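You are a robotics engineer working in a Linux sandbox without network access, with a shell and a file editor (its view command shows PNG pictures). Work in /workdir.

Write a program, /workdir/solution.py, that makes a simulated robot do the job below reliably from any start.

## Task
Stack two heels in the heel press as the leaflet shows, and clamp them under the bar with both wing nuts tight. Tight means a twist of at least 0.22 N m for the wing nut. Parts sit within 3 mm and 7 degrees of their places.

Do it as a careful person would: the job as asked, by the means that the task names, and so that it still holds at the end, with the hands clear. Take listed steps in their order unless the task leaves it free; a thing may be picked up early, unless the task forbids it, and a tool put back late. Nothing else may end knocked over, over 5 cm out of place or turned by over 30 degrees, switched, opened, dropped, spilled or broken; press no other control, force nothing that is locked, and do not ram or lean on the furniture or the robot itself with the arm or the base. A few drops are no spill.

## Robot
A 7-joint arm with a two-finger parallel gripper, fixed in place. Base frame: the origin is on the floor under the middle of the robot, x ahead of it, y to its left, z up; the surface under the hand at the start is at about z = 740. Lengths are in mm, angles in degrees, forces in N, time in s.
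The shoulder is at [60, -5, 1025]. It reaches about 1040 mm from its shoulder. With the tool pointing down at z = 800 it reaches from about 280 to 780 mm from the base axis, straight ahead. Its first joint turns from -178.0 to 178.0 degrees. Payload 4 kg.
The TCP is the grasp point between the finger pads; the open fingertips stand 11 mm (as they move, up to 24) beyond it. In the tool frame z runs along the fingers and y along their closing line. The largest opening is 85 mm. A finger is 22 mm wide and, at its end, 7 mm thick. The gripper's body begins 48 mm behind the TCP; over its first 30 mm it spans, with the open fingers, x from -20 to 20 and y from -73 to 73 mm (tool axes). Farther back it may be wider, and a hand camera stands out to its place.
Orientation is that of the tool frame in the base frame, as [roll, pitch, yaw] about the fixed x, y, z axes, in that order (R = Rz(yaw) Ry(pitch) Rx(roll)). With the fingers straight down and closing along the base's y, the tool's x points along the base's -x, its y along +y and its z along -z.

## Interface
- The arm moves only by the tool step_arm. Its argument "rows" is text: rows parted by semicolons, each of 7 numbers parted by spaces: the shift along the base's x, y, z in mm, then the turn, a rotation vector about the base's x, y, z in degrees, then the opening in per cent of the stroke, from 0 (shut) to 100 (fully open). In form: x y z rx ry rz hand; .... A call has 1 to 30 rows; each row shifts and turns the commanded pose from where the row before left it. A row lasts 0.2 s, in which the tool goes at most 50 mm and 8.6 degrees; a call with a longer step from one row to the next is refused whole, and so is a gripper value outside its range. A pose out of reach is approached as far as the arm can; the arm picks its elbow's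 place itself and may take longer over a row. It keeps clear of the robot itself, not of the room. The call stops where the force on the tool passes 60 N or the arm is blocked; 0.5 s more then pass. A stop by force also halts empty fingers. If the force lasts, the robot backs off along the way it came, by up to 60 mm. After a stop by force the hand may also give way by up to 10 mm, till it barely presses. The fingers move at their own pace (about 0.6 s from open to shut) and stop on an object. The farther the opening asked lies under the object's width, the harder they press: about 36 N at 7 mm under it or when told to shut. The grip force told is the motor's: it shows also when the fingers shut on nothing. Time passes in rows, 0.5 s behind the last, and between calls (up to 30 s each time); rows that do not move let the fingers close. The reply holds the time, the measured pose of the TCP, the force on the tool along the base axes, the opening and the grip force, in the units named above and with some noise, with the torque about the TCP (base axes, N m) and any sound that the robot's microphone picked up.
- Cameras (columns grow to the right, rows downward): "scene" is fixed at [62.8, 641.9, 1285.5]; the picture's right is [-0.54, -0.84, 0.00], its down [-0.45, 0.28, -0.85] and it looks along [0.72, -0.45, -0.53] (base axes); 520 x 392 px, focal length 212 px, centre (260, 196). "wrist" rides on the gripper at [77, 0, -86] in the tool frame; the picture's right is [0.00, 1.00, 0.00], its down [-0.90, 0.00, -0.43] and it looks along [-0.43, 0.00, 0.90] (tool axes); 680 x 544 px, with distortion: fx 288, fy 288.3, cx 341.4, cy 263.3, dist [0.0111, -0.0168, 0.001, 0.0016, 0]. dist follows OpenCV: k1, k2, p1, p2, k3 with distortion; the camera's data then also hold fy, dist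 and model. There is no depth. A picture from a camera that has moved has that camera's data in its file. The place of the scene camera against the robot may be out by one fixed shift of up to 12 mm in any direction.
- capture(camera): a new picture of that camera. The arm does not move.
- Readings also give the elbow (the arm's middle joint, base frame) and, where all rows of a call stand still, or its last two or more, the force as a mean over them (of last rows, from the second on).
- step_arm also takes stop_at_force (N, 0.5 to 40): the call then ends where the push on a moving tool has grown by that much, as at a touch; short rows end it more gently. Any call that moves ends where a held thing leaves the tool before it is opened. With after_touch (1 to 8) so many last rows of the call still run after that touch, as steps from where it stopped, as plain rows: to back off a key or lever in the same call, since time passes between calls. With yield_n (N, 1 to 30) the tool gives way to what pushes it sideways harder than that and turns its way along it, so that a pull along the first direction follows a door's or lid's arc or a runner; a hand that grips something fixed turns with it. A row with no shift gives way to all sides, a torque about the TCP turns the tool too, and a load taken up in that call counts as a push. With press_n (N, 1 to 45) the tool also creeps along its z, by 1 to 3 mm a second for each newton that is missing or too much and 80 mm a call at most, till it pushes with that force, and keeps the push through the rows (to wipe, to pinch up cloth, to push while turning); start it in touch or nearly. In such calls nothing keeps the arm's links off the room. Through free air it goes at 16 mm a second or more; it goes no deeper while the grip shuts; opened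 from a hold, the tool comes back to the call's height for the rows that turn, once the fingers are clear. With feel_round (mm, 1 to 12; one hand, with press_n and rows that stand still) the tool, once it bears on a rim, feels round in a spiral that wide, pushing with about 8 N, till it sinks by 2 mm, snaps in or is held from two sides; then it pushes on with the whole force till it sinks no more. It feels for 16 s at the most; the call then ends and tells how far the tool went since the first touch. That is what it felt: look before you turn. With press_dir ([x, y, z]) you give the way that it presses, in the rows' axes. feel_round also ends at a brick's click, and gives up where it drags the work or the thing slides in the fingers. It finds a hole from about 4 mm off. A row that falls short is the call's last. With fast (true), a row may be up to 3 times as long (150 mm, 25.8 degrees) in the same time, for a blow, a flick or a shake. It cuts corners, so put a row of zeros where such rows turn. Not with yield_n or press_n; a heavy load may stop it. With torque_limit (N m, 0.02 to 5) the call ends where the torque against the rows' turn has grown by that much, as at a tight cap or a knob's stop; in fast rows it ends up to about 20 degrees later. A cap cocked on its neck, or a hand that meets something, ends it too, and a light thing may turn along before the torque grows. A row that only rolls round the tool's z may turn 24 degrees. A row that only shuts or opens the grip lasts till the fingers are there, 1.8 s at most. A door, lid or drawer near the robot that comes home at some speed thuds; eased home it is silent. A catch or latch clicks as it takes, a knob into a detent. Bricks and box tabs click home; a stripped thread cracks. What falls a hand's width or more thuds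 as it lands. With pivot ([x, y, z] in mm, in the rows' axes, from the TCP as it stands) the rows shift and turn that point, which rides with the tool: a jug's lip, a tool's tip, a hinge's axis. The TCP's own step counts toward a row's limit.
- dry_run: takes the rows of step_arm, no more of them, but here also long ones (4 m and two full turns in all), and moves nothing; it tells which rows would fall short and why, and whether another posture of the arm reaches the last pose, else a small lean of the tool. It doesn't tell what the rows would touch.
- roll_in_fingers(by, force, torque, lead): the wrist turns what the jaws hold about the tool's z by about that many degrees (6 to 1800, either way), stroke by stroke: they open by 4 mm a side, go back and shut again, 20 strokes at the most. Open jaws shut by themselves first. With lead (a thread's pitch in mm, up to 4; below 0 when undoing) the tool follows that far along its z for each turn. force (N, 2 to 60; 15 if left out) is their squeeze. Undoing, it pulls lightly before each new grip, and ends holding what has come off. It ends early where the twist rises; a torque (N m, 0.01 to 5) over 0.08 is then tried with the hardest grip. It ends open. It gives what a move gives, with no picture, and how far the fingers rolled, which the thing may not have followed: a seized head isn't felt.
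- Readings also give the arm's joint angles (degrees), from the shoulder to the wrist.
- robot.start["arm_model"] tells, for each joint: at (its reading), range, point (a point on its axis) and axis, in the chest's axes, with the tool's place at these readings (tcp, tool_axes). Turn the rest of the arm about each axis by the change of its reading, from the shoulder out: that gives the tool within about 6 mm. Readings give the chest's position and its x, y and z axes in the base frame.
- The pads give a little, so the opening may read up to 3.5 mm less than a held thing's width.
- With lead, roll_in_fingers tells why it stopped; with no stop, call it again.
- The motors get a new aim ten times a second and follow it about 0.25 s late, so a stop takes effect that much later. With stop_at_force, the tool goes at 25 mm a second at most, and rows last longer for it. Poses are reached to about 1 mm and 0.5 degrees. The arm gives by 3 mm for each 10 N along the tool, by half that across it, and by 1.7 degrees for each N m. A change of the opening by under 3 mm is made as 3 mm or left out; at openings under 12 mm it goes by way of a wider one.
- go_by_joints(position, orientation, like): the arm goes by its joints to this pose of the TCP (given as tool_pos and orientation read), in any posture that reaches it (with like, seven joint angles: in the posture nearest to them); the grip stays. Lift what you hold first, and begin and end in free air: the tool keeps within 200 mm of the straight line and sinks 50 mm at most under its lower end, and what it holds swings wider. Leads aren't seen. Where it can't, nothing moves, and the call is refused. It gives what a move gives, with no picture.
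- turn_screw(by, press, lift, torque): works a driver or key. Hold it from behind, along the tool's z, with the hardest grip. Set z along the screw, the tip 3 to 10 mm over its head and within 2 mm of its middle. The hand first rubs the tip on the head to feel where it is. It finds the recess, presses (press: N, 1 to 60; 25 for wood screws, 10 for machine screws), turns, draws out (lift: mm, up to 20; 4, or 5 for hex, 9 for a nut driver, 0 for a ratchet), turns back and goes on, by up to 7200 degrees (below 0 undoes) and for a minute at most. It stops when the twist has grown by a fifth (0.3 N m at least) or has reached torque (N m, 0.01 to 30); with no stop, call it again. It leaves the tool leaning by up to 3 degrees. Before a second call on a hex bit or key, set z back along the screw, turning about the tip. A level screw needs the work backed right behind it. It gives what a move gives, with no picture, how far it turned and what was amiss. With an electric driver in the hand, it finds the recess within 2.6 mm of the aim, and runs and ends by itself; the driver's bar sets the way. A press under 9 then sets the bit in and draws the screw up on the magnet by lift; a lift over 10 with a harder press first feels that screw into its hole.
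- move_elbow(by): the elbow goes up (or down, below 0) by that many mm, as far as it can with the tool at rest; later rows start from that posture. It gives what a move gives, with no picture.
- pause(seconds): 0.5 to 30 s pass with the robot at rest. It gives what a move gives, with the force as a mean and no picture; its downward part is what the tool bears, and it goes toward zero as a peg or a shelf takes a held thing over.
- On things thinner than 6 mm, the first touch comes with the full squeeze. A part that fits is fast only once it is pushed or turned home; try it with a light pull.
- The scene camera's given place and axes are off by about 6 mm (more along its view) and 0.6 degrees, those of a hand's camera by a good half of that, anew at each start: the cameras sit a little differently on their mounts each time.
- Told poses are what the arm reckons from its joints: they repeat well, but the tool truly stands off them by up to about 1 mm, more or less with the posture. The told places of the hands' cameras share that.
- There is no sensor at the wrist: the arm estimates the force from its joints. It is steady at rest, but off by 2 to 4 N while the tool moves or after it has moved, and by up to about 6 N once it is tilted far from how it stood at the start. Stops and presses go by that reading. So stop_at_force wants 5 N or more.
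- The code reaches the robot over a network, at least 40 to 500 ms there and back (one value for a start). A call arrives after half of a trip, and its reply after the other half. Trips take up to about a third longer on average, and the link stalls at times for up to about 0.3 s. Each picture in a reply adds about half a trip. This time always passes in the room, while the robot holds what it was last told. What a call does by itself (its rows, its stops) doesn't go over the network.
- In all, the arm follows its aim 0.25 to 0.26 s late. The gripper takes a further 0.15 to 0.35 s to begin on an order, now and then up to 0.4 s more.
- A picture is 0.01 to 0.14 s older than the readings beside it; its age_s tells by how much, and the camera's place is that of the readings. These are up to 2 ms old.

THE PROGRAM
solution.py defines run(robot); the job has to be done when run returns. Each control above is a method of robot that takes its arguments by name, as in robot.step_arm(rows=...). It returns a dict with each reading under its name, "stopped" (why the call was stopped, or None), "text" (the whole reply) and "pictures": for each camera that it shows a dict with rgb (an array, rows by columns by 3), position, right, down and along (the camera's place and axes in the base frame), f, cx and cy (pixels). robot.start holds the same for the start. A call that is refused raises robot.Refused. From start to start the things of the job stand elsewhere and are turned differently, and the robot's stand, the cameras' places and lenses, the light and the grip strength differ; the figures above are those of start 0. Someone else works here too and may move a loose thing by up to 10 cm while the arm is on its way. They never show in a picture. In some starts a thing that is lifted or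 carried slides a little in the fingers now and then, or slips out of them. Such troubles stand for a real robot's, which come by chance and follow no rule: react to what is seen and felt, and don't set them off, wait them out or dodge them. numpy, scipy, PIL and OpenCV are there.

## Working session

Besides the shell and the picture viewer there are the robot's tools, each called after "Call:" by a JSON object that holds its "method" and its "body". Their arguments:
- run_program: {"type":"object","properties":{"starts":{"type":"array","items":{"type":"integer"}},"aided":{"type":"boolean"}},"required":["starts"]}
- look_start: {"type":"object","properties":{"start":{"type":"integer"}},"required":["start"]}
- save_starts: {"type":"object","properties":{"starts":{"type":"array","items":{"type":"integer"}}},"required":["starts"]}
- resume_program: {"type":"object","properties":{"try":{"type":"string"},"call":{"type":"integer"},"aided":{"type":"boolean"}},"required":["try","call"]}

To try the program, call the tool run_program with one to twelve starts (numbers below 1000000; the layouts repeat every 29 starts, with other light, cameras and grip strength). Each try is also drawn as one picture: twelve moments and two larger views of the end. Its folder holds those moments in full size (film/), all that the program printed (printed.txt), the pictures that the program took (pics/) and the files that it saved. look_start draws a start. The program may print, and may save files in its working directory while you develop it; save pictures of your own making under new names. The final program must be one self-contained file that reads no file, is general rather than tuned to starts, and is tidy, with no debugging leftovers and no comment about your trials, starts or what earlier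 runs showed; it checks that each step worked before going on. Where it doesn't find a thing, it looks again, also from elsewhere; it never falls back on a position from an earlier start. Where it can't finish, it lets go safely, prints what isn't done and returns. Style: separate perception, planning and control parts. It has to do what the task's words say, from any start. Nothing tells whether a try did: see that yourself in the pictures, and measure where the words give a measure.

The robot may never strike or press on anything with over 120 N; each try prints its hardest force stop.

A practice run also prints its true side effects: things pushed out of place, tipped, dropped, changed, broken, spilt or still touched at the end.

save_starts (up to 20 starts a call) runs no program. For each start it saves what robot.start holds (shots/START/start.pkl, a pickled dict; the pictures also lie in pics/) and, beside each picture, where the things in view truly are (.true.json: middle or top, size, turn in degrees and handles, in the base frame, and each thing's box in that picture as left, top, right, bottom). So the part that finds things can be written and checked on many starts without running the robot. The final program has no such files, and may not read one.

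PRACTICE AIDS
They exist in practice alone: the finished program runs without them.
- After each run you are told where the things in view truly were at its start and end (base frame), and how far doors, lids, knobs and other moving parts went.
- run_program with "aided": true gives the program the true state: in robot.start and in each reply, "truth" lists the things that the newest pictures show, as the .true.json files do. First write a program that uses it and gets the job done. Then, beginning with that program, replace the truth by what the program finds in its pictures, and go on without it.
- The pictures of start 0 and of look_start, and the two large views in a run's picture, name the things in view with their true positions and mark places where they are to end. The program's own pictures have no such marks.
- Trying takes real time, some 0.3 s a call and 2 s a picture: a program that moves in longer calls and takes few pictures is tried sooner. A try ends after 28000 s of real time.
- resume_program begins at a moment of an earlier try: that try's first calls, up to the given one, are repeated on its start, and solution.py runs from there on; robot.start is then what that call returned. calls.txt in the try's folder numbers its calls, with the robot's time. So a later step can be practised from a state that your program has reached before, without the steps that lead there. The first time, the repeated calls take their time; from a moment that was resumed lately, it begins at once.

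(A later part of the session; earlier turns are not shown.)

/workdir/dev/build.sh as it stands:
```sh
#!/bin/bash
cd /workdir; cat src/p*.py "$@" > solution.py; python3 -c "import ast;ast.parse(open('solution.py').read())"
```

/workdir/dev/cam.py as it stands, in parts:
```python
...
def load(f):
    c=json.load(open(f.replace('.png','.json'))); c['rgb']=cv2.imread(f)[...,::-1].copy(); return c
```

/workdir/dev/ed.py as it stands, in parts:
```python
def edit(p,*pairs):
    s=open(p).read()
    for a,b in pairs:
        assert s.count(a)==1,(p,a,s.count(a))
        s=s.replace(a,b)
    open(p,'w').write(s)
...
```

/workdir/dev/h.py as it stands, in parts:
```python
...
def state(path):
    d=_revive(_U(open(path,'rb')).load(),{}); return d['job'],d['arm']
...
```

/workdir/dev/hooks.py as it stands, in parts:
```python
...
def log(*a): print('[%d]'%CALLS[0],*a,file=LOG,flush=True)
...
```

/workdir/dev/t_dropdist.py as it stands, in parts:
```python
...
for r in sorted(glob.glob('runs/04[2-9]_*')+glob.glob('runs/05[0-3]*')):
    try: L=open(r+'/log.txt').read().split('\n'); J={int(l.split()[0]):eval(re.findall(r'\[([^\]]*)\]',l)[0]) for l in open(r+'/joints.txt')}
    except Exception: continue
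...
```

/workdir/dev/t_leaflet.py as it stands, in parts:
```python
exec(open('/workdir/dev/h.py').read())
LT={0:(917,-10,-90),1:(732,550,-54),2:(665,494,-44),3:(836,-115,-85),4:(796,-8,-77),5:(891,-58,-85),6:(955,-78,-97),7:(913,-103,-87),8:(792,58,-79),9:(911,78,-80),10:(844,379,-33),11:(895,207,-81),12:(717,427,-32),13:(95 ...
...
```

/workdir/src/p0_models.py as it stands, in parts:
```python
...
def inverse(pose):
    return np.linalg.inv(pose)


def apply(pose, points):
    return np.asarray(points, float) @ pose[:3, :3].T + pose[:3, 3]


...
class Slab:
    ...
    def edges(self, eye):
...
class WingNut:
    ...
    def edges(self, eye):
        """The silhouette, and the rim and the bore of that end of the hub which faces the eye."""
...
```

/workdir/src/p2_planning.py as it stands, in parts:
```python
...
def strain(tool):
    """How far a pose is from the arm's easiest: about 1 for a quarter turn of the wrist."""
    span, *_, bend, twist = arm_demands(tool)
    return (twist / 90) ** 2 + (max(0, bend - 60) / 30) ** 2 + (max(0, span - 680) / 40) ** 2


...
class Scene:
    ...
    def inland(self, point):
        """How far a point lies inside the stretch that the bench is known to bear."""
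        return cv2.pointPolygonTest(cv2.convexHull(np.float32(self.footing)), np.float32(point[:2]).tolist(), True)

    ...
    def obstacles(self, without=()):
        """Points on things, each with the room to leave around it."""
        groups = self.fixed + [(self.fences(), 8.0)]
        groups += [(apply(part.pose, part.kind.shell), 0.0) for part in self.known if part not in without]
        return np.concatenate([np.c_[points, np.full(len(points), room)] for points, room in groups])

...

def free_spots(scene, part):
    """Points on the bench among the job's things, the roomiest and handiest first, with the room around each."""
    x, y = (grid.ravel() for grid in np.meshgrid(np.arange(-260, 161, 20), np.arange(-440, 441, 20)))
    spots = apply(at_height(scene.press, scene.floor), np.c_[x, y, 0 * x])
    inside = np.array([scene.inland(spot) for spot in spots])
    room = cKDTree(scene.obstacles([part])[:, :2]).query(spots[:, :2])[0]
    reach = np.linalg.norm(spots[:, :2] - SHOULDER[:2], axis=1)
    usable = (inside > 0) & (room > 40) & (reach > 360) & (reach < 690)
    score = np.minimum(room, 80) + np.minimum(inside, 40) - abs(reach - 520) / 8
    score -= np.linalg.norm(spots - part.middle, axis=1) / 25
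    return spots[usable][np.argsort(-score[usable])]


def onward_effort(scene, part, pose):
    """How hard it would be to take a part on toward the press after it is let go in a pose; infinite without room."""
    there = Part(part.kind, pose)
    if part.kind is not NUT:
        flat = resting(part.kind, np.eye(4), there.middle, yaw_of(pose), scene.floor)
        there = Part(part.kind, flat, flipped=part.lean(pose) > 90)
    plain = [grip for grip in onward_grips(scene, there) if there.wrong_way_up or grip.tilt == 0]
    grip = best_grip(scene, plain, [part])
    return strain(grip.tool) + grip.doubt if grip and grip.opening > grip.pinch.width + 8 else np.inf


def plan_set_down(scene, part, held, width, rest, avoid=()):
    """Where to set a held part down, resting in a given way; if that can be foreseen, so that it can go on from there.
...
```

```bash
cd /workdir; cat dev/h.py | head -50; cat dev/t_routes.py | head -40
```

```text
import pickle,glob,json,time,sys
exec(''.join(open(f).read() for f in sorted(glob.glob('/workdir/src/p*.py'))))
np.set_printoptions(precision=2,suppress=True,linewidth=170)
def truth(i):
    t=json.load(open(f'/workdir/shots/{i}/pics/000_wrist.true.json'))['things']+json.load(open(f'/workdir/shots/{i}/pics/000_scene.true.json'))['things']
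    return sorted(set((x['name'],tuple(x['centre']),x['yaw']) for x in t if any(k in x['name'] for k in ('heel','bar','nut'))))
def survey(i):
    log,P=pickle.load(open(f'/workdir/runs/006_start{i}/views.pkl','rb'))
    return [View(p,T,o,np.eye(4)) for p,T,o in log],P
def startview(i):
    d=pickle.load(open(f'/workdir/shots/{i}/start.pkl','rb'))
    T=shift(*d['tool_pos']); T[:3,:3]=Rotation.from_euler('xyz',d['orientation'],degrees=True).as_matrix()
    return View(d['pictures']['wrist'],T,85,np.eye(4))
def show(rgb,g=130): return (rgb*g).clip(0,255).astype(np.uint8)[...,::-1].copy()
SV=[1,2,3,5,6,8,10,13]
KN={k.name:k for k in KINDS}
def loadfit(f):
    d=pickle.load(open(f,'rb')); d['v']=View(*d['view']); d['k']=KN[d['kind']]; return d
def crop(view,model,poses,size=500,half=None,gain=130,gamma=1.0):
    e=model(apply(inverse(poses[0]),view.eye)); px=view.project(apply(poses[0],e.points))
    c=(px.min(0)+px.max(0))/2; h=half or max(30,(px.max(0)-px.min(0)).max()/2+15); k=size/2/h
    M=np.array([[k,0,size/2-k*c[0]],[0,k,size/2-k*c[1]]])
    im=cv2.warpAffine(((view.rgb.clip(0)**gamma)*gain).clip(0,255).astype(np.uint8)[...,::-1].copy(),M,(size,size),flags=cv2.INTER_CUBIC)
    for pose,col in zip(poses,((0,255,0),(0,0,255),(255,255,0))):
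        e=model(apply(inverse(pose),view.eye)); P=apply(pose,e.points)
        for q,v in zip(view.project(P),view.sees(P)):
            if v: cv2.circle(im,tuple(np.round((k*(q-c)+size/2)*16).astype(int)),14,col,-1,cv2.LINE_AA,4)
    return im
def sheetof(ims,cols,out='/tmp/m.png'):
    ims=list(ims)
    while len(ims)%cols: ims.append(np.zeros_like(ims[0]))
    cv2.imwrite(out,np.vstack([np.hstack(ims[r:r+cols]) for r in range(0,len(ims),cols)]))
_H=open('/workdir/dev/hooks.py').read(); exec(_H[_H.index('class _U('):_H.index('def dump_scene')])
def state(path):
    d=_revive(_U(open(path,'rb')).load(),{}); return d['job'],d['arm']
def drop(f):
    d=_revive(_U(open(f,'rb')).load(),{}); d['V']=[View(*v) for v in d['views']]
    T=[t for tr in d['truth'] if tr for t in (tr['things'] if isinstance(tr,dict) else tr) if t['name']==d['kind'].name]
    known=[p.middle for p in d['scene'].loose+d['scene'].placed if p.kind is d['kind']]
    T=[t for t in T if all(np.linalg.norm(t['centre']-m)>7 for m in known)]
    d['true']=T[-1] if T else None; return d
from PIL import Image
TFC=None
def picview(f,opening=85,mount=np.eye(4)):
    global TFC
    d=json.load(open(f[:-4]+'.json')); d['rgb']=np.array(Image.open(f).convert('RGB'))
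    if TFC is None: v=startview(0); TFC=inverse(v.told)@v.tool
    return View(d,told_camera(d)@TFC,opening,mount)
import os
def first_state(r): return state(sorted(glob.glob(f'{r}/state/*.pkl'),key=lambda f:int(os.path.basename(f)[:-4]))[0])
src=open('/workdir/dev/t_moved.py').read(); exec(src[:src.index("if __name__=='__main__':\n    rng")].replace('runs/0[34][0-9]_*','runs/0[3-9][0-9]_*').replace('sc.leaflet=ltruth(r); ','sc.leaflet=ltruth(r) if int(r.split("start")[-1])%29 in LT else sc.leaflet; '))
class Stop(Exception): pass
def play(sc,p,n):
    k,side=STEPS[n]; place=sc.place_of(k,side); out=[]
    for q in sc.loose:
        if q is not p and q.kind is p.kind: sc.loose.remove(q); break
    cur=[at_height(tool_pose(sc.press[:3,3],yaw_of(sc.press)+RNG.choice([90,-90,0])),sc.travel_z)]
    if not reachable(cur[0]): cur[0]=at_height(tool_pose(sc.press[:3,3],azimuth(sc.press[:3,3])),sc.travel_z)
    def go(goal,o,tag,load=None):
        r=plan_route(sc,cur[0],goal,o,load)
        if r is None:
            raise Stop('NOROUTE-'+tag+' '+str([(t[:3,3].round(),round(yaw_of(t@DOWN)),round(180-slant_of(t)),np.array(arm_demands(at_height(t,sc.travel_z))).round(),round(clearance(at_height(t,sc.travel_z),o,sc.obstacles(),sc.floor))) for t in (cur[0],goal)]))
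        cur[0]=r[-1]
    try:
        for _ in range(6):
            try: g,f=next_grip(sc,k)
            except Trouble: raise Stop('NOGRIP')
            go(hover_for(sc,g.tool),g.opening,'hover'); q=g.part
            if f is dragging_grips:
                go(g.tool,0,'drag'); cur[0]=shift(*g.way)@cur[0]; q.pose=shift(*g.way)@q.pose; sc.add(q); sc.loose.pop(); out.append('drag')
                go(overlook(q.middle),0,'overlook'); continue
            go(backed(g.tool,20),g.opening,'take'); cur[0]=at_height(g.tool,sc.travel_z); sc.loose.remove(q); load=apply(g.held,q.kind.hull)
            if f is onward_grips and not q.wrong_way_up:
                if k is NUT: place=min((place@turn(z=y) for y in range(0,360,5)),key=lambda P:abs(twist_of(P@inverse(g.held))-50))
                if k is BAR: place=min((place,place@turn(z=180)),key=lambda P:strain(P@inverse(g.held)))
                go(place@inverse(g.held),g.pinch.width,'place',load); return '>'.join(out+['done'])
            r=plan_set_down(sc,q,g.held,g.pinch.width,g.rest)
            if r is None: raise Stop('NOSPOT')
            go(r[0]@inverse(g.held),g.pinch.width,'down',load); q.pose=r[0]; out.append(f.__name__[:3])
            if slant_of(q.pose)<40: q.pose=resting(q.kind,np.eye(4),q.middle,yaw_of(q.pose),sc.floor)
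            sc.add(q)
        return 'NO-END '+'>'.join(out)
    except Stop as e: return str(e)
if __name__=='__main__':
    RNG=rng=np.random.default_rng(int(sys.argv[1])); C=Counter(); print(sorted(SC)); T0=time.time(); far=len(sys.argv)>3
    while time.time()-T0<float(sys.argv[2]):
        i=rng.choice(list(SC)); n=int(rng.choice([1,3,5,7,9,10,12,12])); sc=fresh(i,n); k=STEPS[n][0]
        p=[q for q in sc.loose if q.kind is k][-1] ; 
        if k is not BAR and rng.random()<.5:
            sc=fresh(i,n-1); p=[q for q in sc.loose if q.kind is k][0]; n-=1
```

```bash
cd /workdir; cat > dev/t_spots.py <<'E'
import sys; A=sys.argv[1:]; sys.argv=sys.argv[:1]
exec(open('/workdir/dev/h.py').read())
base=open('/workdir/src/p2_planning.py').read(); fs=base[base.index('def free_spots'):base.index('def onward_effort')]
OLD='np.minimum(room, 80) + np.minimum(inside, 40) - abs(reach - 520) / 8'
variants={'old':OLD,'a':'np.minimum(room, 80) + np.minimum(inside, 40) + np.minimum(x, -40) / 3 - abs(reach - 520) / 8',
 'b':'np.minimum(room, 80) + np.minimum(inside, 130) / 2 - abs(reach - 520) / 8'}
cases=[]
for r in sorted(glob.glob('runs/04[89]_*')+glob.glob('runs/05[02]_*')):
    for l in open(r+'/log.txt'):
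        if '] set down' in l: cases.append(f'{r}/state/{l[1:l.index("]")]}.pkl')
cases=cases[int(A[0])::int(A[1])]; print(len(cases))
out={v:[] for v in variants}
for c in cases:
    job,arm=state(c); sc,load=job['scene'],job['load']
    if load is None: continue
    for v,expr in variants.items():
        exec(fs.replace(OLD,expr)); t=time.time()
        plan=plan_set_down(sc,load.part,load.held,load.pinch.width,load.rest)
        if plan is None: out[v].append([np.nan]*7); continue
        m=apply(plan[0],load.part.kind.middle); x,y,_=apply(inverse(sc.press),m)
        out[v].append([x,abs(y),sc.inland(m),cKDTree(sc.obstacles([load.part])[:,:2]).query(m[:2])[0],strain(plan[0]@inverse(load.held)),min(50,onward_effort(sc,load.part,plan[0])),time.time()-t])
pickle.dump(out,open('/tmp/spots%s.pkl'%A[0],'wb'))
E
(timeout 550 python3 dev/t_spots.py 0 2 & timeout 550 python3 dev/t_spots.py 1 2; wait); python3 - <<'E'
import pickle,numpy as np
np.set_printoptions(precision=1,suppress=True,linewidth=170)
o=[pickle.load(open('/tmp/spots%d.pkl'%i,'rb')) for i in (0,1)]
for v in o[0]:
    a=np.array(o[0][v]+o[1][v]); print(v,len(a),'none',np.isnan(a[:,0]).sum(),' cols: x |y| inland room strain effort time'); print(np.nanpercentile(a,[0,10,50,90,100],axis=0))
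E
```

```text
61
61
old 122 none 0  cols: x |y| inland room strain effort time
[[-140.    40.    30.3   46.4    0.     0.     0. ]
 [-140.   140.    38.8   78.4    0.     0.     0. ]
 [ -80.   220.    57.1   86.     0.4    0.1    0.1]
 [   0.   300.    92.4  100.2    1.1    3.5    0.1]
 [ 120.   360.   135.1  186.     2.2   50.     0.4]]
a 122 none 0  cols: x |y| inland room strain effort time
[[-40.  140.   38.8  45.5   0.    0.    0. ]
 [-40.  220.   45.   79.9   0.    0.    0. ]
 [-40.  220.   96.   86.    0.2   0.1   0.1]
 [ 20.  320.  114.4  96.6   1.1   3.6   0.1]
 [120.  360.  159.2 186.    2.3  50.    0.5]]
b 122 none 0  cols: x |y| inland room strain effort time
[[-120.    60.    37.9   43.     0.     0.     0. ]
 [ -60.   200.    88.2   65.5    0.     0.     0.1]
 [ -20.   220.   109.1   86.     0.3    0.1    0.1]
 [  20.   240.   142.4   86.2    1.2    3.6    0.2]
 [ 120.   280.   169.2  126.     3.    50.     0.5]]
```

```bash
cd /workdir; python3 - <<'E'
exec(open('dev/ed.py').read())
edit('src/p2_planning.py',
('np.minimum(room, 80) + np.minimum(inside, 40) - abs(reach - 520) / 8','np.minimum(room, 80) + np.minimum(inside, 130) / 2 - abs(reach - 520) / 8'),
('"""Points on the bench among the job\'s things, the roomiest and handiest first, with the room around each."""',
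 '"""Points on the bench among the job\'s things; first those that are roomy, handy and far from its edges."""'))
E
(timeout 560 python3 dev/t_routes.py 101 420 > /tmp/r1.txt 2>&1 & timeout 560 python3 dev/t_routes.py 102 420 > /tmp/r2.txt 2>&1; wait); tail -n 6 /tmp/r1.txt /tmp/r2.txt | cut -c1-700
```

```text
==> /tmp/r1.txt <==
[0, 1, 2, 3, 4, 5, 6, 7, 8, 9, 10, 11, 12, 13, 14, 15, 16, 17, 18, 19, 23]
17 medium heel lift press[275. 145.] yaw121 leaf[177. 250.] reach 912 NOGRIP
bar done 217; bar drag>done 6; bar mov>done 2; lift NOGRIP 1; lift done 718; lift drag>mov>done 7; lift mov>done 194; max time  9; nut drag>mov>onw>done 7; nut drag>onw>done 17; nut mov>onw>done 127; nut onw>done 305; tip done 203; tip mov>done 25

==> /tmp/r2.txt <==
[0, 1, 2, 3, 4, 5, 6, 7, 8, 9, 10, 11, 12, 13, 14, 15, 16, 17, 18, 19, 23]
5 small heel lift press[240. 182.] yaw167 leaf[ 96. 241.] reach 827 NOGRIP
bar done 207; bar drag>done 10; bar mov>done 5; lift NOGRIP 1; lift done 686; lift drag>done 2; lift drag>mov>done 3; lift mov>done 180; max time  9; nut drag>mov>onw>done 7; nut drag>onw>done 15; nut mov>onw>done 121; nut onw>done 284; nut rou>onw>done 1; tip done 172; tip drag>mov>done 1; tip mov>done 25; tip rou>done 1
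```

```bash
cd /workdir; dev/build.sh; awk 'length>120' solution.py | wc -l; cp solution.py dev/final_candidate_3.py; diff dev/final_candidate_2.py solution.py
```

```text
0
1412c1412
<     """Points on the bench among the job's things, the roomiest and handiest first, with the room around each."""
---
>     """Points on the bench among the job's things; first those that are roomy, handy and far from its edges."""
1419c1419
<     score = np.minimum(room, 80) + np.minimum(inside, 40) - abs(reach - 520) / 8
---
>     score = np.minimum(room, 80) + np.minimum(inside, 130) / 2 - abs(reach - 520) / 8
```

Call:
{"method": "run_program", "body": {"starts": [2057,2001,2002,2003,2004,2007,2008,2009,2010,2011,2012,2013]}}

```text
start 2057: the program ran to its end; ended at 1505 s after 679 calls; force stops 0; side effects: none; picture: runs/057_start2057/film.png
truly, at the start (base frame, mm): largest heel lift middle [672.0, 284.0, 744.0], turned 13.0 degrees; large heel lift middle [558.0, -315.0, 744.0], turned 58.0 degrees; medium heel lift middle [839.0, 341.0, 744.0], turned 63.0 degrees; small heel lift middle [762.0, -85.0, 744.0], turned 88.0 degrees; rubber heel tip middle [550.0, -122.0, 744.0], turned 91.0 degrees; largest heel lift middle [694.0, -265.0, 744.0], turned -104.0 degrees; large heel lift middle [547.0, 397.0, 744.0], turned -79.0 degrees; medium heel lift middle [558.0, -202.0, 744.0], turned -92.0 degrees; small heel lift middle [851.0, 244.0, 744.0], turned 59.0 degrees; rubber heel tip middle [710.0, -173.0, 744.0], turned -179.0 degrees; press bar middle [548.0, 99.0, 746.0], turned 95.0 degrees; wing nut middle [550.0, 319.0, 748.0], turned 82.0 degrees; wing nut middle [492.0, -199.0, 748.0], turned -116.0 degrees
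truly, at the end (base frame, mm): largest heel lift middle [687.0, 4.0, 760.0], turned -90.0 degrees; large heel lift middle [685.0, 4.0, 769.0], turned -90.0 degrees; medium heel lift middle [683.0, 4.0, 778.0], turned -90.0 degrees; small heel lift middle [681.0, 96.0, 787.0], turned -90.0 degrees; rubber heel tip middle [680.0, 96.0, 795.0], turned -90.0 degrees; largest heel lift middle [687.0, 96.0, 760.0], turned -90.0 degrees; large heel lift middle [685.0, 95.0, 769.0], turned -90.0 degrees; medium heel lift middle [683.0, 95.0, 778.0], turned -90.0 degrees; small heel lift middle [681.0, 3.0, 787.0], turned -90.0 degrees; rubber heel tip middle [680.0, 4.0, 795.0], turned -90.0 degrees; press bar middle [680.0, 49.0, 805.0], turned 90.0 degrees; wing nut middle [680.0, 158.0, 822.0], turned -159.0 degrees; wing nut middle [680.0, -58.0, 822.0], turned 135.0 degrees; heel leaflet middle [932.0, -66.0, 873.0], turned -94.0 degrees
Trouble: the fingers met something beside the largest heel lift.
Trouble: the arm did not get through (stopped in row 17: the held thing left the tool; the commanded pose is now the measured one).
Trouble: the arm did not get through (stopped in row 6: the held thing left the tool; the commanded pose is now the measured one).
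Trouble: the rubber heel tip did not go down into its place.
Trouble: the rubber heel tip has slid in the fingers.
Trouble: the arm did not get through (stopped in row 13: the held thing left the tool; the commanded pose is now the measured one).
Both heels are clamped, and both wing nuts are tight.

start 2001: the program ran to its end; ended at 1195 s after 527 calls; force stops 0; side effects: none; picture: runs/057_start2001/film.png
truly, at the start (base frame, mm): largest heel lift middle [755.0, 289.0, 744.0], turned -75.0 degrees; large heel lift middle [475.0, -363.0, 744.0], turned 86.0 degrees; medium heel lift middle [691.0, 430.0, 744.0], turned 84.0 degrees; small heel lift middle [613.0, -195.0, 744.0], turned 178.0 degrees; rubber heel tip middle [509.0, 300.0, 744.0], turned 147.0 degrees; largest heel lift middle [680.0, -324.0, 744.0], turned -94.0 degrees; large heel lift middle [729.0, 49.0, 744.0], turned -38.0 degrees; medium heel lift middle [429.0, 87.0, 744.0], turned 110.0 degrees; small heel lift middle [730.0, 194.0, 744.0], turned -107.0 degrees; rubber heel tip middle [438.0, -269.0, 744.0], turned -138.0 degrees; press bar middle [519.0, -21.0, 746.0], turned -91.0 degrees; wing nut middle [564.0, 197.0, 748.0], turned -27.0 degrees; wing nut middle [512.0, -236.0, 748.0], turned 14.0 degrees
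truly, at the end (base frame, mm): largest heel lift middle [637.0, -46.0, 760.0], turned -90.0 degrees; large heel lift middle [635.0, 46.0, 769.0], turned -90.0 degrees; medium heel lift middle [633.0, -46.0, 778.0], turned -90.0 degrees; small heel lift middle [631.0, 45.0, 787.0], turned -90.0 degrees; rubber heel tip middle [630.0, 46.0, 795.0], turned -90.0 degrees; largest heel lift middle [637.0, 45.0, 760.0], turned -90.0 degrees; large heel lift middle [635.0, -46.0, 769.0], turned -90.0 degrees; medium heel lift middle [633.0, 46.0, 778.0], turned -90.0 degrees; small heel lift middle [631.0, -47.0, 787.0], turned -90.0 degrees; rubber heel tip middle [630.0, -47.0, 795.0], turned -90.0 degrees; press bar middle [631.0, -1.0, 805.0], turned -90.0 degrees; wing nut middle [630.0, -108.0, 822.0], turned 128.0 degrees; wing nut middle [630.0, 108.0, 822.0], turned -141.0 degrees; heel leaflet middle [917.0, -10.0, 873.0], turned -90.0 degrees
Trouble: the large heel lift has slid in the fingers.
Trouble: the medium heel lift has slid in the fingers.
Both heels are clamped, and both wing nuts are tight.

start 2002: the program ran to its end; ended at 1232 s after 543 calls; force stops 0; side effects: none; picture: runs/057_start2002/film.png
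truly, at the start (base frame, mm): largest heel lift middle [394.0, 771.0, 744.0], turned -16.0 degrees; large heel lift middle [649.0, 20.0, 744.0], turned 80.0 degrees; medium heel lift middle [449.0, 674.0, 744.0], turned -27.0 degrees; small heel lift middle [733.0, 55.0, 744.0], turned -38.0 degrees; rubber heel tip middle [191.0, 548.0, 744.0], turned 26.0 degrees; largest heel lift middle [730.0, 205.0, 744.0], turned -42.0 degrees; large heel lift middle [348.0, 271.0, 744.0], turned 171.0 degrees; medium heel lift middle [495.0, 123.0, 744.0], turned 55.0 degrees; small heel lift middle [304.0, 509.0, 744.0], turned 94.0 degrees; rubber heel tip middle [668.0, 152.0, 744.0], turned 58.0 degrees; press bar middle [459.0, 268.0, 746.0], turned 134.0 degrees; wing nut middle [475.0, 553.0, 748.0], turned -52.0 degrees; wing nut middle [364.0, 410.0, 748.0], turned 164.0 degrees
truly, at the end (base frame, mm): largest heel lift middle [554.0, 347.0, 760.0], turned -45.0 degrees; large heel lift middle [486.0, 410.0, 769.0], turned -45.0 degrees; medium heel lift middle [551.0, 344.0, 778.0], turned -45.0 degrees; small heel lift middle [549.0, 342.0, 787.0], turned -45.0 degrees; rubber heel tip middle [548.0, 342.0, 795.0], turned -45.0 degrees; largest heel lift middle [488.0, 412.0, 760.0], turned -45.0 degrees; large heel lift middle [551.0, 346.0, 769.0], turned -45.0 degrees; medium heel lift middle [486.0, 409.0, 778.0], turned -45.0 degrees; small heel lift middle [484.0, 407.0, 787.0], turned -45.0 degrees; rubber heel tip middle [483.0, 406.0, 795.0], turned -45.0 degrees; press bar middle [515.0, 375.0, 805.0], turned 135.0 degrees; wing nut middle [440.0, 451.0, 822.0], turned 157.0 degrees; wing nut middle [592.0, 299.0, 822.0], turned -126.0 degrees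; heel leaflet middle [732.0, 550.0, 873.0], turned -54.0 degrees
Trouble: the fingers did not shut on the medium heel lift as they should.
Both heels are clamped, and both wing nuts are tight.

start 2003: the program ran to its end; ended at 1161 s after 514 calls; force stops 0; side effects: none; picture: runs/057_start2003/film.png
truly, at the start (base frame, mm): largest heel lift middle [316.0, 515.0, 744.0], turned -70.0 degrees; large heel lift middle [547.0, 169.0, 744.0], turned 21.0 degrees; medium heel lift middle [283.0, 621.0, 744.0], turned 11.0 degrees; small heel lift middle [480.0, 96.0, 744.0], turned -176.0 degrees; rubber heel tip middle [194.0, 486.0, 744.0], turned -90.0 degrees; largest heel lift middle [725.0, 166.0, 744.0], turned -22.0 degrees; large heel lift middle [211.0, 719.0, 744.0], turned 162.0 degrees; medium heel lift middle [334.0, 262.0, 744.0], turned 169.0 degrees; small heel lift middle [67.0, 545.0, 744.0], turned 10.0 degrees; rubber heel tip middle [686.0, 54.0, 744.0], turned 142.0 degrees; press bar middle [355.0, 337.0, 746.0], turned -45.0 degrees; wing nut middle [567.0, 347.0, 748.0], turned 143.0 degrees; wing nut middle [501.0, 464.0, 748.0], turned -150.0 degrees
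truly, at the end (base frame, mm): largest heel lift middle [417.0, 412.0, 760.0], turned -45.0 degrees; large heel lift middle [416.0, 410.0, 769.0], turned -45.0 degrees; medium heel lift middle [415.0, 409.0, 778.0], turned -45.0 degrees; small heel lift middle [479.0, 342.0, 787.0], turned -45.0 degrees; rubber heel tip middle [412.0, 407.0, 795.0], turned -45.0 degrees; largest heel lift middle [483.0, 347.0, 760.0], turned -45.0 degrees; large heel lift middle [482.0, 346.0, 769.0], turned -45.0 degrees; medium heel lift middle [480.0, 344.0, 778.0], turned -45.0 degrees; small heel lift middle [413.0, 407.0, 787.0], turned -45.0 degrees; rubber heel tip middle [478.0, 341.0, 795.0], turned -45.0 degrees; press bar middle [444.0, 374.0, 805.0], turned 135.0 degrees; wing nut middle [369.0, 451.0, 822.0], turned -174.0 degrees; wing nut middle [522.0, 299.0, 822.0], turned -163.0 degrees; heel leaflet middle [665.0, 494.0, 873.0], turned -44.0 degrees
Both heels are clamped, and both wing nuts are tight.

start 2004: the program ran to its end; ended at 1206 s after 530 calls; force stops 0; side effects: none; picture: runs/057_start2004/film.png
truly, at the start (base frame, mm): largest heel lift middle [498.0, 337.0, 744.0], turned 72.0 degrees; large heel lift middle [435.0, -140.0, 744.0], turned -24.0 degrees; medium heel lift middle [621.0, 249.0, 744.0], turned 141.0 degrees; small heel lift middle [514.0, -373.0, 744.0], turned 42.0 degrees; rubber heel tip middle [488.0, 231.0, 744.0], turned 141.0 degrees; largest heel lift middle [603.0, -337.0, 744.0], turned -119.0 degrees; large heel lift middle [532.0, 155.0, 744.0], turned 2.0 degrees; medium heel lift middle [436.0, -398.0, 744.0], turned 81.0 degrees; small heel lift middle [427.0, -62.0, 744.0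], turned -102.0 degrees; rubber heel tip middle [582.0, -451.0, 744.0], turned 157.0 degrees; press bar middle [670.0, -102.0, 746.0], turned 90.0 degrees; wing nut middle [608.0, 168.0, 748.0], turned -139.0 degrees; wing nut middle [460.0, 7.0, 748.0], turned -14.0 degrees
truly, at the end (base frame, mm): largest heel lift middle [587.0, -5.0, 760.0], turned -90.0 degrees; large heel lift middle [585.0, -97.0, 769.0], turned -91.0 degrees; medium heel lift middle [583.0, -4.0, 778.0], turned -90.0 degrees; small heel lift middle [580.0, -97.0, 787.0], turned -91.0 degrees; rubber heel tip middle [580.0, -5.0, 795.0], turned -90.0 degrees; largest heel lift middle [587.0, -96.0, 760.0], turned -90.0 degrees; large heel lift middle [585.0, -4.0, 769.0], turned -90.0 degrees; medium heel lift middle [583.0, -97.0, 778.0], turned -91.0 degrees; small heel lift middle [581.0, -4.0, 787.0], turned -90.0 degrees; rubber heel tip middle [579.0, -96.0, 795.0], turned -90.0 degrees; press bar middle [580.0, -50.0, 805.0], turned 90.0 degrees; wing nut middle [580.0, 58.0, 822.0], turned 159.0 degrees; wing nut middle [580.0, -158.0, 822.0], turned 107.0 degrees; heel leaflet middle [836.0, -115.0, 873.0], turned -85.0 degrees
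Trouble: the arm did not get through (stopped in row 9: the held thing left the tool; the commanded pose is now the measured one).
Trouble: the arm did not get through (stopped in row 8: the held thing left the tool; the commanded pose is now the measured one).
Trouble: the arm did not get through (stopped in row 9: the held thing left the tool; the commanded pose is now the measured one).
Both heels are clamped, and both wing nuts are tight.

start 2007: the program ran to its end; ended at 1311 s after 503 calls; force stops 0; side effects: none; picture: runs/057_start2007/film.png
truly, at the start (base frame, mm): largest heel lift middle [697.0, 206.0, 744.0], turned -93.0 degrees; large heel lift middle [752.0, -236.0, 744.0], turned 35.0 degrees; medium heel lift middle [574.0, 372.0, 744.0], turned -20.0 degrees; small heel lift middle [648.0, -197.0, 744.0], turned 97.0 degrees; rubber heel tip middle [703.0, 295.0, 744.0], turned 58.0 degrees; largest heel lift middle [651.0, -295.0, 744.0], turned -111.0 degrees; large heel lift middle [825.0, 211.0, 744.0], turned 71.0 degrees; medium heel lift middle [557.0, -359.0, 744.0], turned -5.0 degrees; small heel lift middle [615.0, 262.0, 744.0], turned 173.0 degrees; rubber heel tip middle [756.0, -324.0, 744.0], turned 11.0 degrees; press bar middle [541.0, 23.0, 746.0], turned 84.0 degrees; wing nut middle [493.0, 201.0, 748.0], turned 153.0 degrees; wing nut middle [749.0, 48.0, 748.0], turned 93.0 degrees
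truly, at the end (base frame, mm): largest heel lift middle [686.0, 46.0, 760.0], turned -90.0 degrees; large heel lift middle [685.0, 45.0, 769.0], turned -90.0 degrees; medium heel lift middle [683.0, 45.0, 778.0], turned -90.0 degrees; small heel lift middle [680.0, -47.0, 787.0], turned -90.0 degrees; rubber heel tip middle [679.0, 46.0, 795.0], turned -90.0 degrees; largest heel lift middle [687.0, -47.0, 760.0], turned -90.0 degrees; large heel lift middle [684.0, -46.0, 769.0], turned -90.0 degrees; medium heel lift middle [683.0, -47.0, 778.0], turned -91.0 degrees; small heel lift middle [680.0, 46.0, 787.0], turned -90.0 degrees; rubber heel tip middle [680.0, -47.0, 795.0], turned -90.0 degrees; press bar middle [679.0, -1.0, 805.0], turned 90.0 degrees; wing nut middle [680.0, -108.0, 822.0], turned 158.0 degrees; wing nut middle [680.0, 108.0, 822.0], turned 145.0 degrees; heel leaflet middle [955.0, -78.0, 873.0], turned -97.0 degrees
Both heels are clamped, and both wing nuts are tight.

start 2008: the program ran to its end; ended at 1398 s after 557 calls; force stops 0; side effects: none; picture: runs/057_start2008/film.png
truly, at the start (base frame, mm): largest heel lift middle [634.0, 141.0, 744.0], turned 19.0 degrees; large heel lift middle [478.0, -154.0, 744.0], turned 158.0 degrees; medium heel lift middle [760.0, 197.0, 744.0], turned 175.0 degrees; small heel lift middle [672.0, -265.0, 744.0], turned 64.0 degrees; rubber heel tip middle [475.0, -2.0, 744.0], turned 62.0 degrees; largest heel lift middle [599.0, -350.0, 744.0], turned -89.0 degrees; large heel lift middle [659.0, 316.0, 744.0], turned 47.0 degrees; medium heel lift middle [488.0, -244.0, 744.0], turned -83.0 degrees; small heel lift middle [542.0, 176.0, 744.0], turned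 -106.0 degrees; rubber heel tip middle [755.0, -137.0, 744.0], turned 179.0 degrees; press bar middle [458.0, 218.0, 746.0], turned -101.0 degrees; wing nut middle [742.0, -70.0, 748.0], turned -60.0 degrees; wing nut middle [503.0, -410.0, 748.0], turned 48.0 degrees; marking pen middle [463.0, 560.0, 821.0], turned 90.0 degrees
truly, at the end (base frame, mm): largest heel lift middle [637.0, -96.0, 760.0], turned -90.0 degrees; large heel lift middle [635.0, -96.0, 769.0], turned -90.0 degrees; medium heel lift middle [633.0, -4.0, 778.0], turned -90.0 degrees; small heel lift middle [631.0, -97.0, 787.0], turned -90.0 degrees; rubber heel tip middle [629.0, -4.0, 795.0], turned -90.0 degrees; largest heel lift middle [637.0, -5.0, 760.0], turned -90.0 degrees; large heel lift middle [635.0, -5.0, 769.0], turned -90.0 degrees; medium heel lift middle [633.0, -97.0, 778.0], turned -90.0 degrees; small heel lift middle [630.0, -5.0, 787.0], turned -90.0 degrees; rubber heel tip middle [630.0, -96.0, 795.0], turned -90.0 degrees; press bar middle [630.0, -50.0, 805.0], turned 90.0 degrees; wing nut middle [630.0, 58.0, 822.0], turned -164.0 degrees; wing nut middle [630.0, -158.0, 822.0], turned 132.0 degrees; heel leaflet middle [913.0, -103.0, 873.0], turned -87.0 degrees
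Trouble: the fingers did not shut on the medium heel lift as they should.
Trouble: the arm did not get through (stopped in row 7: the held thing left the tool; the commanded pose is now the measured one).
Trouble: the small heel lift has slid in the fingers.
Trouble: the arm did not get through (stopped in row 9: the held thing left the tool; the commanded pose is now the measured one).
Both heels are clamped, and both wing nuts are tight.

start 2009: the program ran to its end; ended at 1278 s after 521 calls; force stops 0; side effects: none; picture: runs/057_start2009/film.png
truly, at the start (base frame, mm): largest heel lift middle [426.0, 263.0, 744.0], turned -110.0 degrees; large heel lift middle [450.0, -172.0, 744.0], turned 87.0 degrees; medium heel lift middle [356.0, 408.0, 744.0], turned -104.0 degrees; small heel lift middle [612.0, -33.0, 744.0], turned 92.0 degrees; rubber heel tip middle [505.0, 304.0, 744.0], turned 84.0 degrees; largest heel lift middle [577.0, -190.0, 744.0], turned -88.0 degrees; large heel lift middle [542.0, 470.0, 744.0], turned 55.0 degrees; medium heel lift middle [510.0, -92.0, 744.0], turned 117.0 degrees; small heel lift middle [473.0, 376.0, 744.0], turned -169.0 degrees; rubber heel tip middle [681.0, -286.0, 744.0], turned 71.0 degrees; press bar middle [414.0, 56.0, 746.0], turned -87.0 degrees; wing nut middle [578.0, 385.0, 748.0], turned -175.0 degrees; wing nut middle [502.0, -286.0, 748.0], turned 88.0 degrees
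truly, at the end (base frame, mm): largest heel lift middle [537.0, 146.0, 760.0], turned -90.0 degrees; large heel lift middle [535.0, 54.0, 769.0], turned -90.0 degrees; medium heel lift middle [533.0, 146.0, 778.0], turned -90.0 degrees; small heel lift middle [530.0, 53.0, 787.0], turned -90.0 degrees; rubber heel tip middle [529.0, 146.0, 795.0], turned -89.0 degrees; largest heel lift middle [537.0, 54.0, 760.0], turned -90.0 degrees; large heel lift middle [535.0, 146.0, 769.0], turned -90.0 degrees; medium heel lift middle [533.0, 54.0, 778.0], turned -90.0 degrees; small heel lift middle [530.0, 145.0, 787.0], turned -90.0 degrees; rubber heel tip middle [529.0, 53.0, 795.0], turned -91.0 degrees; press bar middle [529.0, 99.0, 805.0], turned 90.0 degrees; wing nut middle [530.0, 208.0, 822.0], turned 159.0 degrees; wing nut middle [530.0, -8.0, 822.0], turned 155.0 degrees; heel leaflet middle [792.0, 58.0, 873.0], turned -79.0 degrees
Trouble: the fingers did not shut on the large heel lift as they should.
Trouble: the arm did not get through (stopped in row 6: the held thing left the tool; the commanded pose is now the measured one).
Trouble: no clear way was found for the hand.
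Both heels are clamped, and both wing nuts are tight.

start 2010: the program ran to its end; ended at 1199 s after 516 calls; force stops 0; side effects: none; picture: runs/057_start2010/film.png
truly, at the start (base frame, mm): largest heel lift middle [793.0, 431.0, 744.0], turned -39.0 degrees; large heel lift middle [645.0, -182.0, 744.0], turned 138.0 degrees; medium heel lift middle [706.0, 229.0, 744.0], turned -168.0 degrees; small heel lift middle [512.0, -165.0, 744.0], turned -74.0 degrees; rubber heel tip middle [579.0, 287.0, 744.0], turned 37.0 degrees; largest heel lift middle [788.0, -238.0, 744.0], turned -100.0 degrees; large heel lift middle [587.0, 374.0, 744.0], turned 49.0 degrees; medium heel lift middle [431.0, 94.0, 744.0], turned 15.0 degrees; small heel lift middle [485.0, 235.0, 744.0], turned 97.0 degrees; rubber heel tip middle [477.0, -244.0, 744.0], turned -44.0 degrees; press bar middle [533.0, 67.0, 746.0], turned 91.0 degrees; wing nut middle [451.0, 432.0, 748.0], turned -72.0 degrees; wing nut middle [620.0, -325.0, 748.0], turned -23.0 degrees; marking pen middle [463.0, 660.0, 821.0], turned 90.0 degrees
truly, at the end (base frame, mm): largest heel lift middle [637.0, 3.0, 760.0], turned -90.0 degrees; large heel lift middle [635.0, 4.0, 769.0], turned -90.0 degrees; medium heel lift middle [633.0, 97.0, 778.0], turned -90.0 degrees; small heel lift middle [631.0, 4.0, 787.0], turned -90.0 degrees; rubber heel tip middle [629.0, 4.0, 795.0], turned -90.0 degrees; largest heel lift middle [636.0, 95.0, 760.0], turned -90.0 degrees; large heel lift middle [635.0, 96.0, 769.0], turned -90.0 degrees; medium heel lift middle [633.0, 3.0, 778.0], turned -91.0 degrees; small heel lift middle [630.0, 96.0, 787.0], turned -90.0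 degrees; rubber heel tip middle [629.0, 96.0, 795.0], turned -89.0 degrees; press bar middle [629.0, 49.0, 805.0], turned 90.0 degrees; wing nut middle [630.0, -58.0, 822.0], turned -164.0 degrees; wing nut middle [630.0, 158.0, 822.0], turned 166.0 degrees; heel leaflet middle [911.0, 78.0, 873.0], turned -80.0 degrees
Trouble: the fingers did not shut on the rubber heel tip as they should.
Trouble: no clear way was found for the hand.
Both heels are clamped, and both wing nuts are tight.

start 2011: the program ran to its end; ended at 1150 s after 494 calls; force stops 0; side effects: none; picture: runs/057_start2011/film.png
truly, at the start (base frame, mm): largest heel lift middle [558.0, 392.0, 744.0], turned 24.0 degrees; large heel lift middle [718.0, -45.0, 744.0], turned -130.0 degrees; medium heel lift middle [480.0, 440.0, 744.0], turned 80.0 degrees; small heel lift middle [651.0, 304.0, 744.0], turned -50.0 degrees; rubber heel tip middle [347.0, 237.0, 744.0], turned 145.0 degrees; largest heel lift middle [800.0, -2.0, 744.0], turned -19.0 degrees; large heel lift middle [614.0, 536.0, 744.0], turned -40.0 degrees; medium heel lift middle [612.0, -37.0, 744.0], turned 38.0 degrees; small heel lift middle [327.0, 504.0, 744.0], turned 92.0 degrees; rubber heel tip middle [743.0, -138.0, 744.0], turned -114.0 degrees; press bar middle [492.0, 130.0, 746.0], turned -28.0 degrees; wing nut middle [395.0, 343.0, 748.0], turned -177.0 degrees; wing nut middle [742.0, 121.0, 748.0], turned 66.0 degrees; marking pen middle [37.0, 547.0, 821.0], turned 135.0 degrees; right jig template middle [160.0, 677.0, 769.0], turned 45.0 degrees
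truly, at the end (base frame, mm): largest heel lift middle [624.0, 206.0, 760.0], turned -45.0 degrees; large heel lift middle [558.0, 269.0, 769.0], turned -45.0 degrees; medium heel lift middle [621.0, 203.0, 778.0], turned -45.0 degrees; small heel lift middle [554.0, 267.0, 787.0], turned -45.0 degrees; rubber heel tip middle [554.0, 266.0, 795.0], turned -45.0 degrees; largest heel lift middle [559.0, 272.0, 760.0], turned -45.0 degrees; large heel lift middle [623.0, 204.0, 769.0], turned -45.0 degrees; medium heel lift middle [556.0, 268.0, 778.0], turned -45.0 degrees; small heel lift middle [620.0, 202.0, 787.0], turned -45.0 degrees; rubber heel tip middle [619.0, 200.0, 795.0], turned -45.0 degrees; press bar middle [587.0, 234.0, 805.0], turned -45.0 degrees; wing nut middle [663.0, 157.0, 822.0], turned -29.0 degrees; wing nut middle [510.0, 310.0, 822.0], turned -127.0 degrees; heel leaflet middle [844.0, 379.0, 873.0], turned -33.0 degrees
Both heels are clamped, and both wing nuts are tight.

start 2012: the program ran to its end; ended at 1393 s after 533 calls; force stops 0; side effects: none; picture: runs/057_start2012/film.png
truly, at the start (base frame, mm): largest heel lift middle [643.0, 488.0, 744.0], turned 11.0 degrees; large heel lift middle [637.0, -99.0, 744.0], turned 80.0 degrees; medium heel lift middle [717.0, 345.0, 744.0], turned 70.0 degrees; small heel lift middle [467.0, 2.0, 744.0], turned -18.0 degrees; rubber heel tip middle [500.0, 313.0, 744.0], turned -174.0 degrees; largest heel lift middle [803.0, -132.0, 744.0], turned -49.0 degrees; large heel lift middle [588.0, 386.0, 744.0], turned -94.0 degrees; medium heel lift middle [716.0, 84.0, 744.0], turned 81.0 degrees; small heel lift middle [492.0, 462.0, 744.0], turned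 -127.0 degrees; rubber heel tip middle [512.0, -128.0, 744.0], turned 61.0 degrees; press bar middle [543.0, 106.0, 746.0], turned -94.0 degrees; wing nut middle [643.0, 300.0, 748.0], turned 86.0 degrees; wing nut middle [726.0, 215.0, 748.0], turned 141.0 degrees
truly, at the end (base frame, mm): largest heel lift middle [637.0, 54.0, 760.0], turned -90.0 degrees; large heel lift middle [635.0, 145.0, 769.0], turned -90.0 degrees; medium heel lift middle [633.0, 145.0, 778.0], turned -90.0 degrees; small heel lift middle [631.0, 145.0, 787.0], turned -90.0 degrees; rubber heel tip middle [630.0, 145.0, 795.0], turned -89.0 degrees; largest heel lift middle [637.0, 146.0, 760.0], turned -90.0 degrees; large heel lift middle [635.0, 54.0, 769.0], turned -90.0 degrees; medium heel lift middle [633.0, 53.0, 778.0], turned -90.0 degrees; small heel lift middle [631.0, 53.0, 787.0], turned -90.0 degrees; rubber heel tip middle [630.0, 53.0, 795.0], turned -90.0 degrees; press bar middle [630.0, 99.0, 805.0], turned 90.0 degrees; wing nut middle [630.0, 208.0, 822.0], turned -159.0 degrees; wing nut middle [630.0, -8.0, 822.0], turned 102.0 degrees; heel leaflet middle [895.0, 207.0, 873.0], turned -81.0 degrees
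Trouble: the fingers met something beside the largest heel lift.
Both heels are clamped, and both wing nuts are tight.

start 2013: the program ran to its end; ended at 1259 s after 530 calls; force stops 0; side effects: none; picture: runs/057_start2013/film.png
truly, at the start (base frame, mm): largest heel lift middle [309.0, 613.0, 744.0], turned -71.0 degrees; large heel lift middle [663.0, -91.0, 744.0], turned 114.0 degrees; medium heel lift middle [327.0, 495.0, 744.0], turned 48.0 degrees; small heel lift middle [825.0, -14.0, 744.0], turned -140.0 degrees; rubber heel tip middle [421.0, 418.0, 744.0], turned -175.0 degrees; largest heel lift middle [816.0, 116.0, 744.0], turned -71.0 degrees; large heel lift middle [329.0, 315.0, 744.0], turned 151.0 degrees; medium heel lift middle [755.0, 48.0, 744.0], turned -145.0 degrees; small heel lift middle [257.0, 436.0, 744.0], turned -89.0 degrees; rubber heel tip middle [660.0, 74.0, 744.0], turned 68.0 degrees; press bar middle [422.0, 122.0, 746.0], turned 134.0 degrees; wing nut middle [161.0, 397.0, 748.0], turned 77.0 degrees; wing nut middle [465.0, 177.0, 748.0], turned -66.0 degrees; marking pen middle [-33.0, 547.0, 821.0], turned 135.0 degrees; right jig template middle [89.0, 677.0, 769.0], turned 45.0 degrees; ring weight middle [-111.0, 624.0, 752.0], turned -45.0 degrees
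truly, at the end (base frame, mm): largest heel lift middle [489.0, 271.0, 760.0], turned -45.0 degrees; large heel lift middle [553.0, 204.0, 769.0], turned -46.0 degrees; medium heel lift middle [486.0, 267.0, 778.0], turned -45.0 degrees; small heel lift middle [549.0, 201.0, 787.0], turned -45.0 degrees; rubber heel tip middle [483.0, 265.0, 795.0], turned -45.0 degrees; largest heel lift middle [554.0, 206.0, 760.0], turned -45.0 degrees; large heel lift middle [488.0, 269.0, 769.0], turned -45.0 degrees; medium heel lift middle [551.0, 203.0, 778.0], turned -45.0 degrees; small heel lift middle [484.0, 266.0, 787.0], turned -45.0 degrees; rubber heel tip middle [548.0, 200.0, 795.0], turned -45.0 degrees; press bar middle [515.0, 233.0, 805.0], turned 135.0 degrees; wing nut middle [440.0, 310.0, 822.0], turned -173.0 degrees; wing nut middle [593.0, 157.0, 822.0], turned 126.0 degrees; heel leaflet middle [717.0, 427.0, 873.0], turned -32.0 degrees
Both heels are clamped, and both wing nuts are tight.
```

```bash
cd /workdir; cmp solution.py runs/057_start2013/solution.py && echo same; cat runs/057_*/printed.txt | sed 's/(stopped in row [0-9]*: /(/; s/; the commanded.*//' | sed 's/largest heel lift\|large heel lift\|medium heel lift\|small heel lift\|rubber heel tip/PART/' | sort | uniq -c; python3 - <<'E'
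import cv2,glob,numpy as np
ims=[cv2.resize(cv2.imread(f)[600:1000,40:600],(420,300),interpolation=cv2.INTER_AREA) for f in sorted(glob.glob('runs/057_*/film.png'))]
out=[]
for r in sorted(glob.glob('runs/057_*')):
    im=cv2.imread(sorted(glob.glob(r+'/film/*.png'))[-1]); im=cv2.resize(im,(400,300),interpolation=cv2.INTER_AREA); cv2.putText(im,r[-4:],(5,20),0,.6,(0,255,255),2); out.append(im)
cv2.imwrite('/tmp/m.png',np.vstack([np.hstack(out[i:i+4]) for i in (0,4,8)]))
E
```

```text
same
     12 Both heels are clamped, and both wing nuts are tight.
      2 Trouble: no clear way was found for the hand.
      1 Trouble: the PART did not go down into its place.
      4 Trouble: the PART has slid in the fingers.
      9 Trouble: the arm did not get through (the held thing left the tool
      4 Trouble: the fingers did not shut on the PART as they should.
      2 Trouble: the fingers met something beside the PART.
```

View /tmp/m.png

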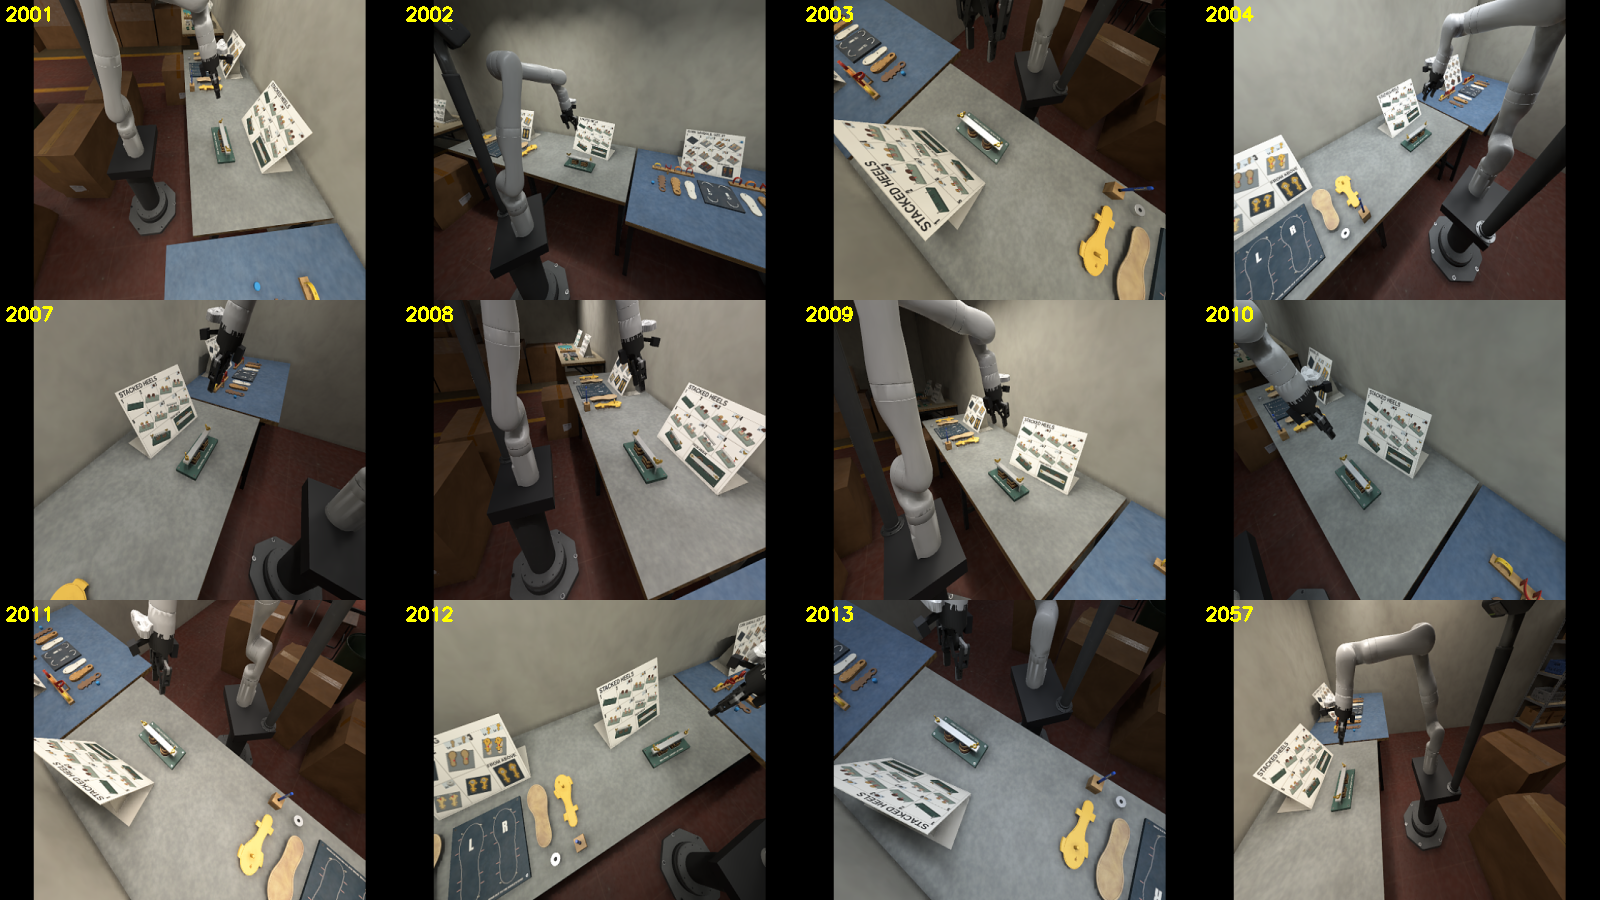

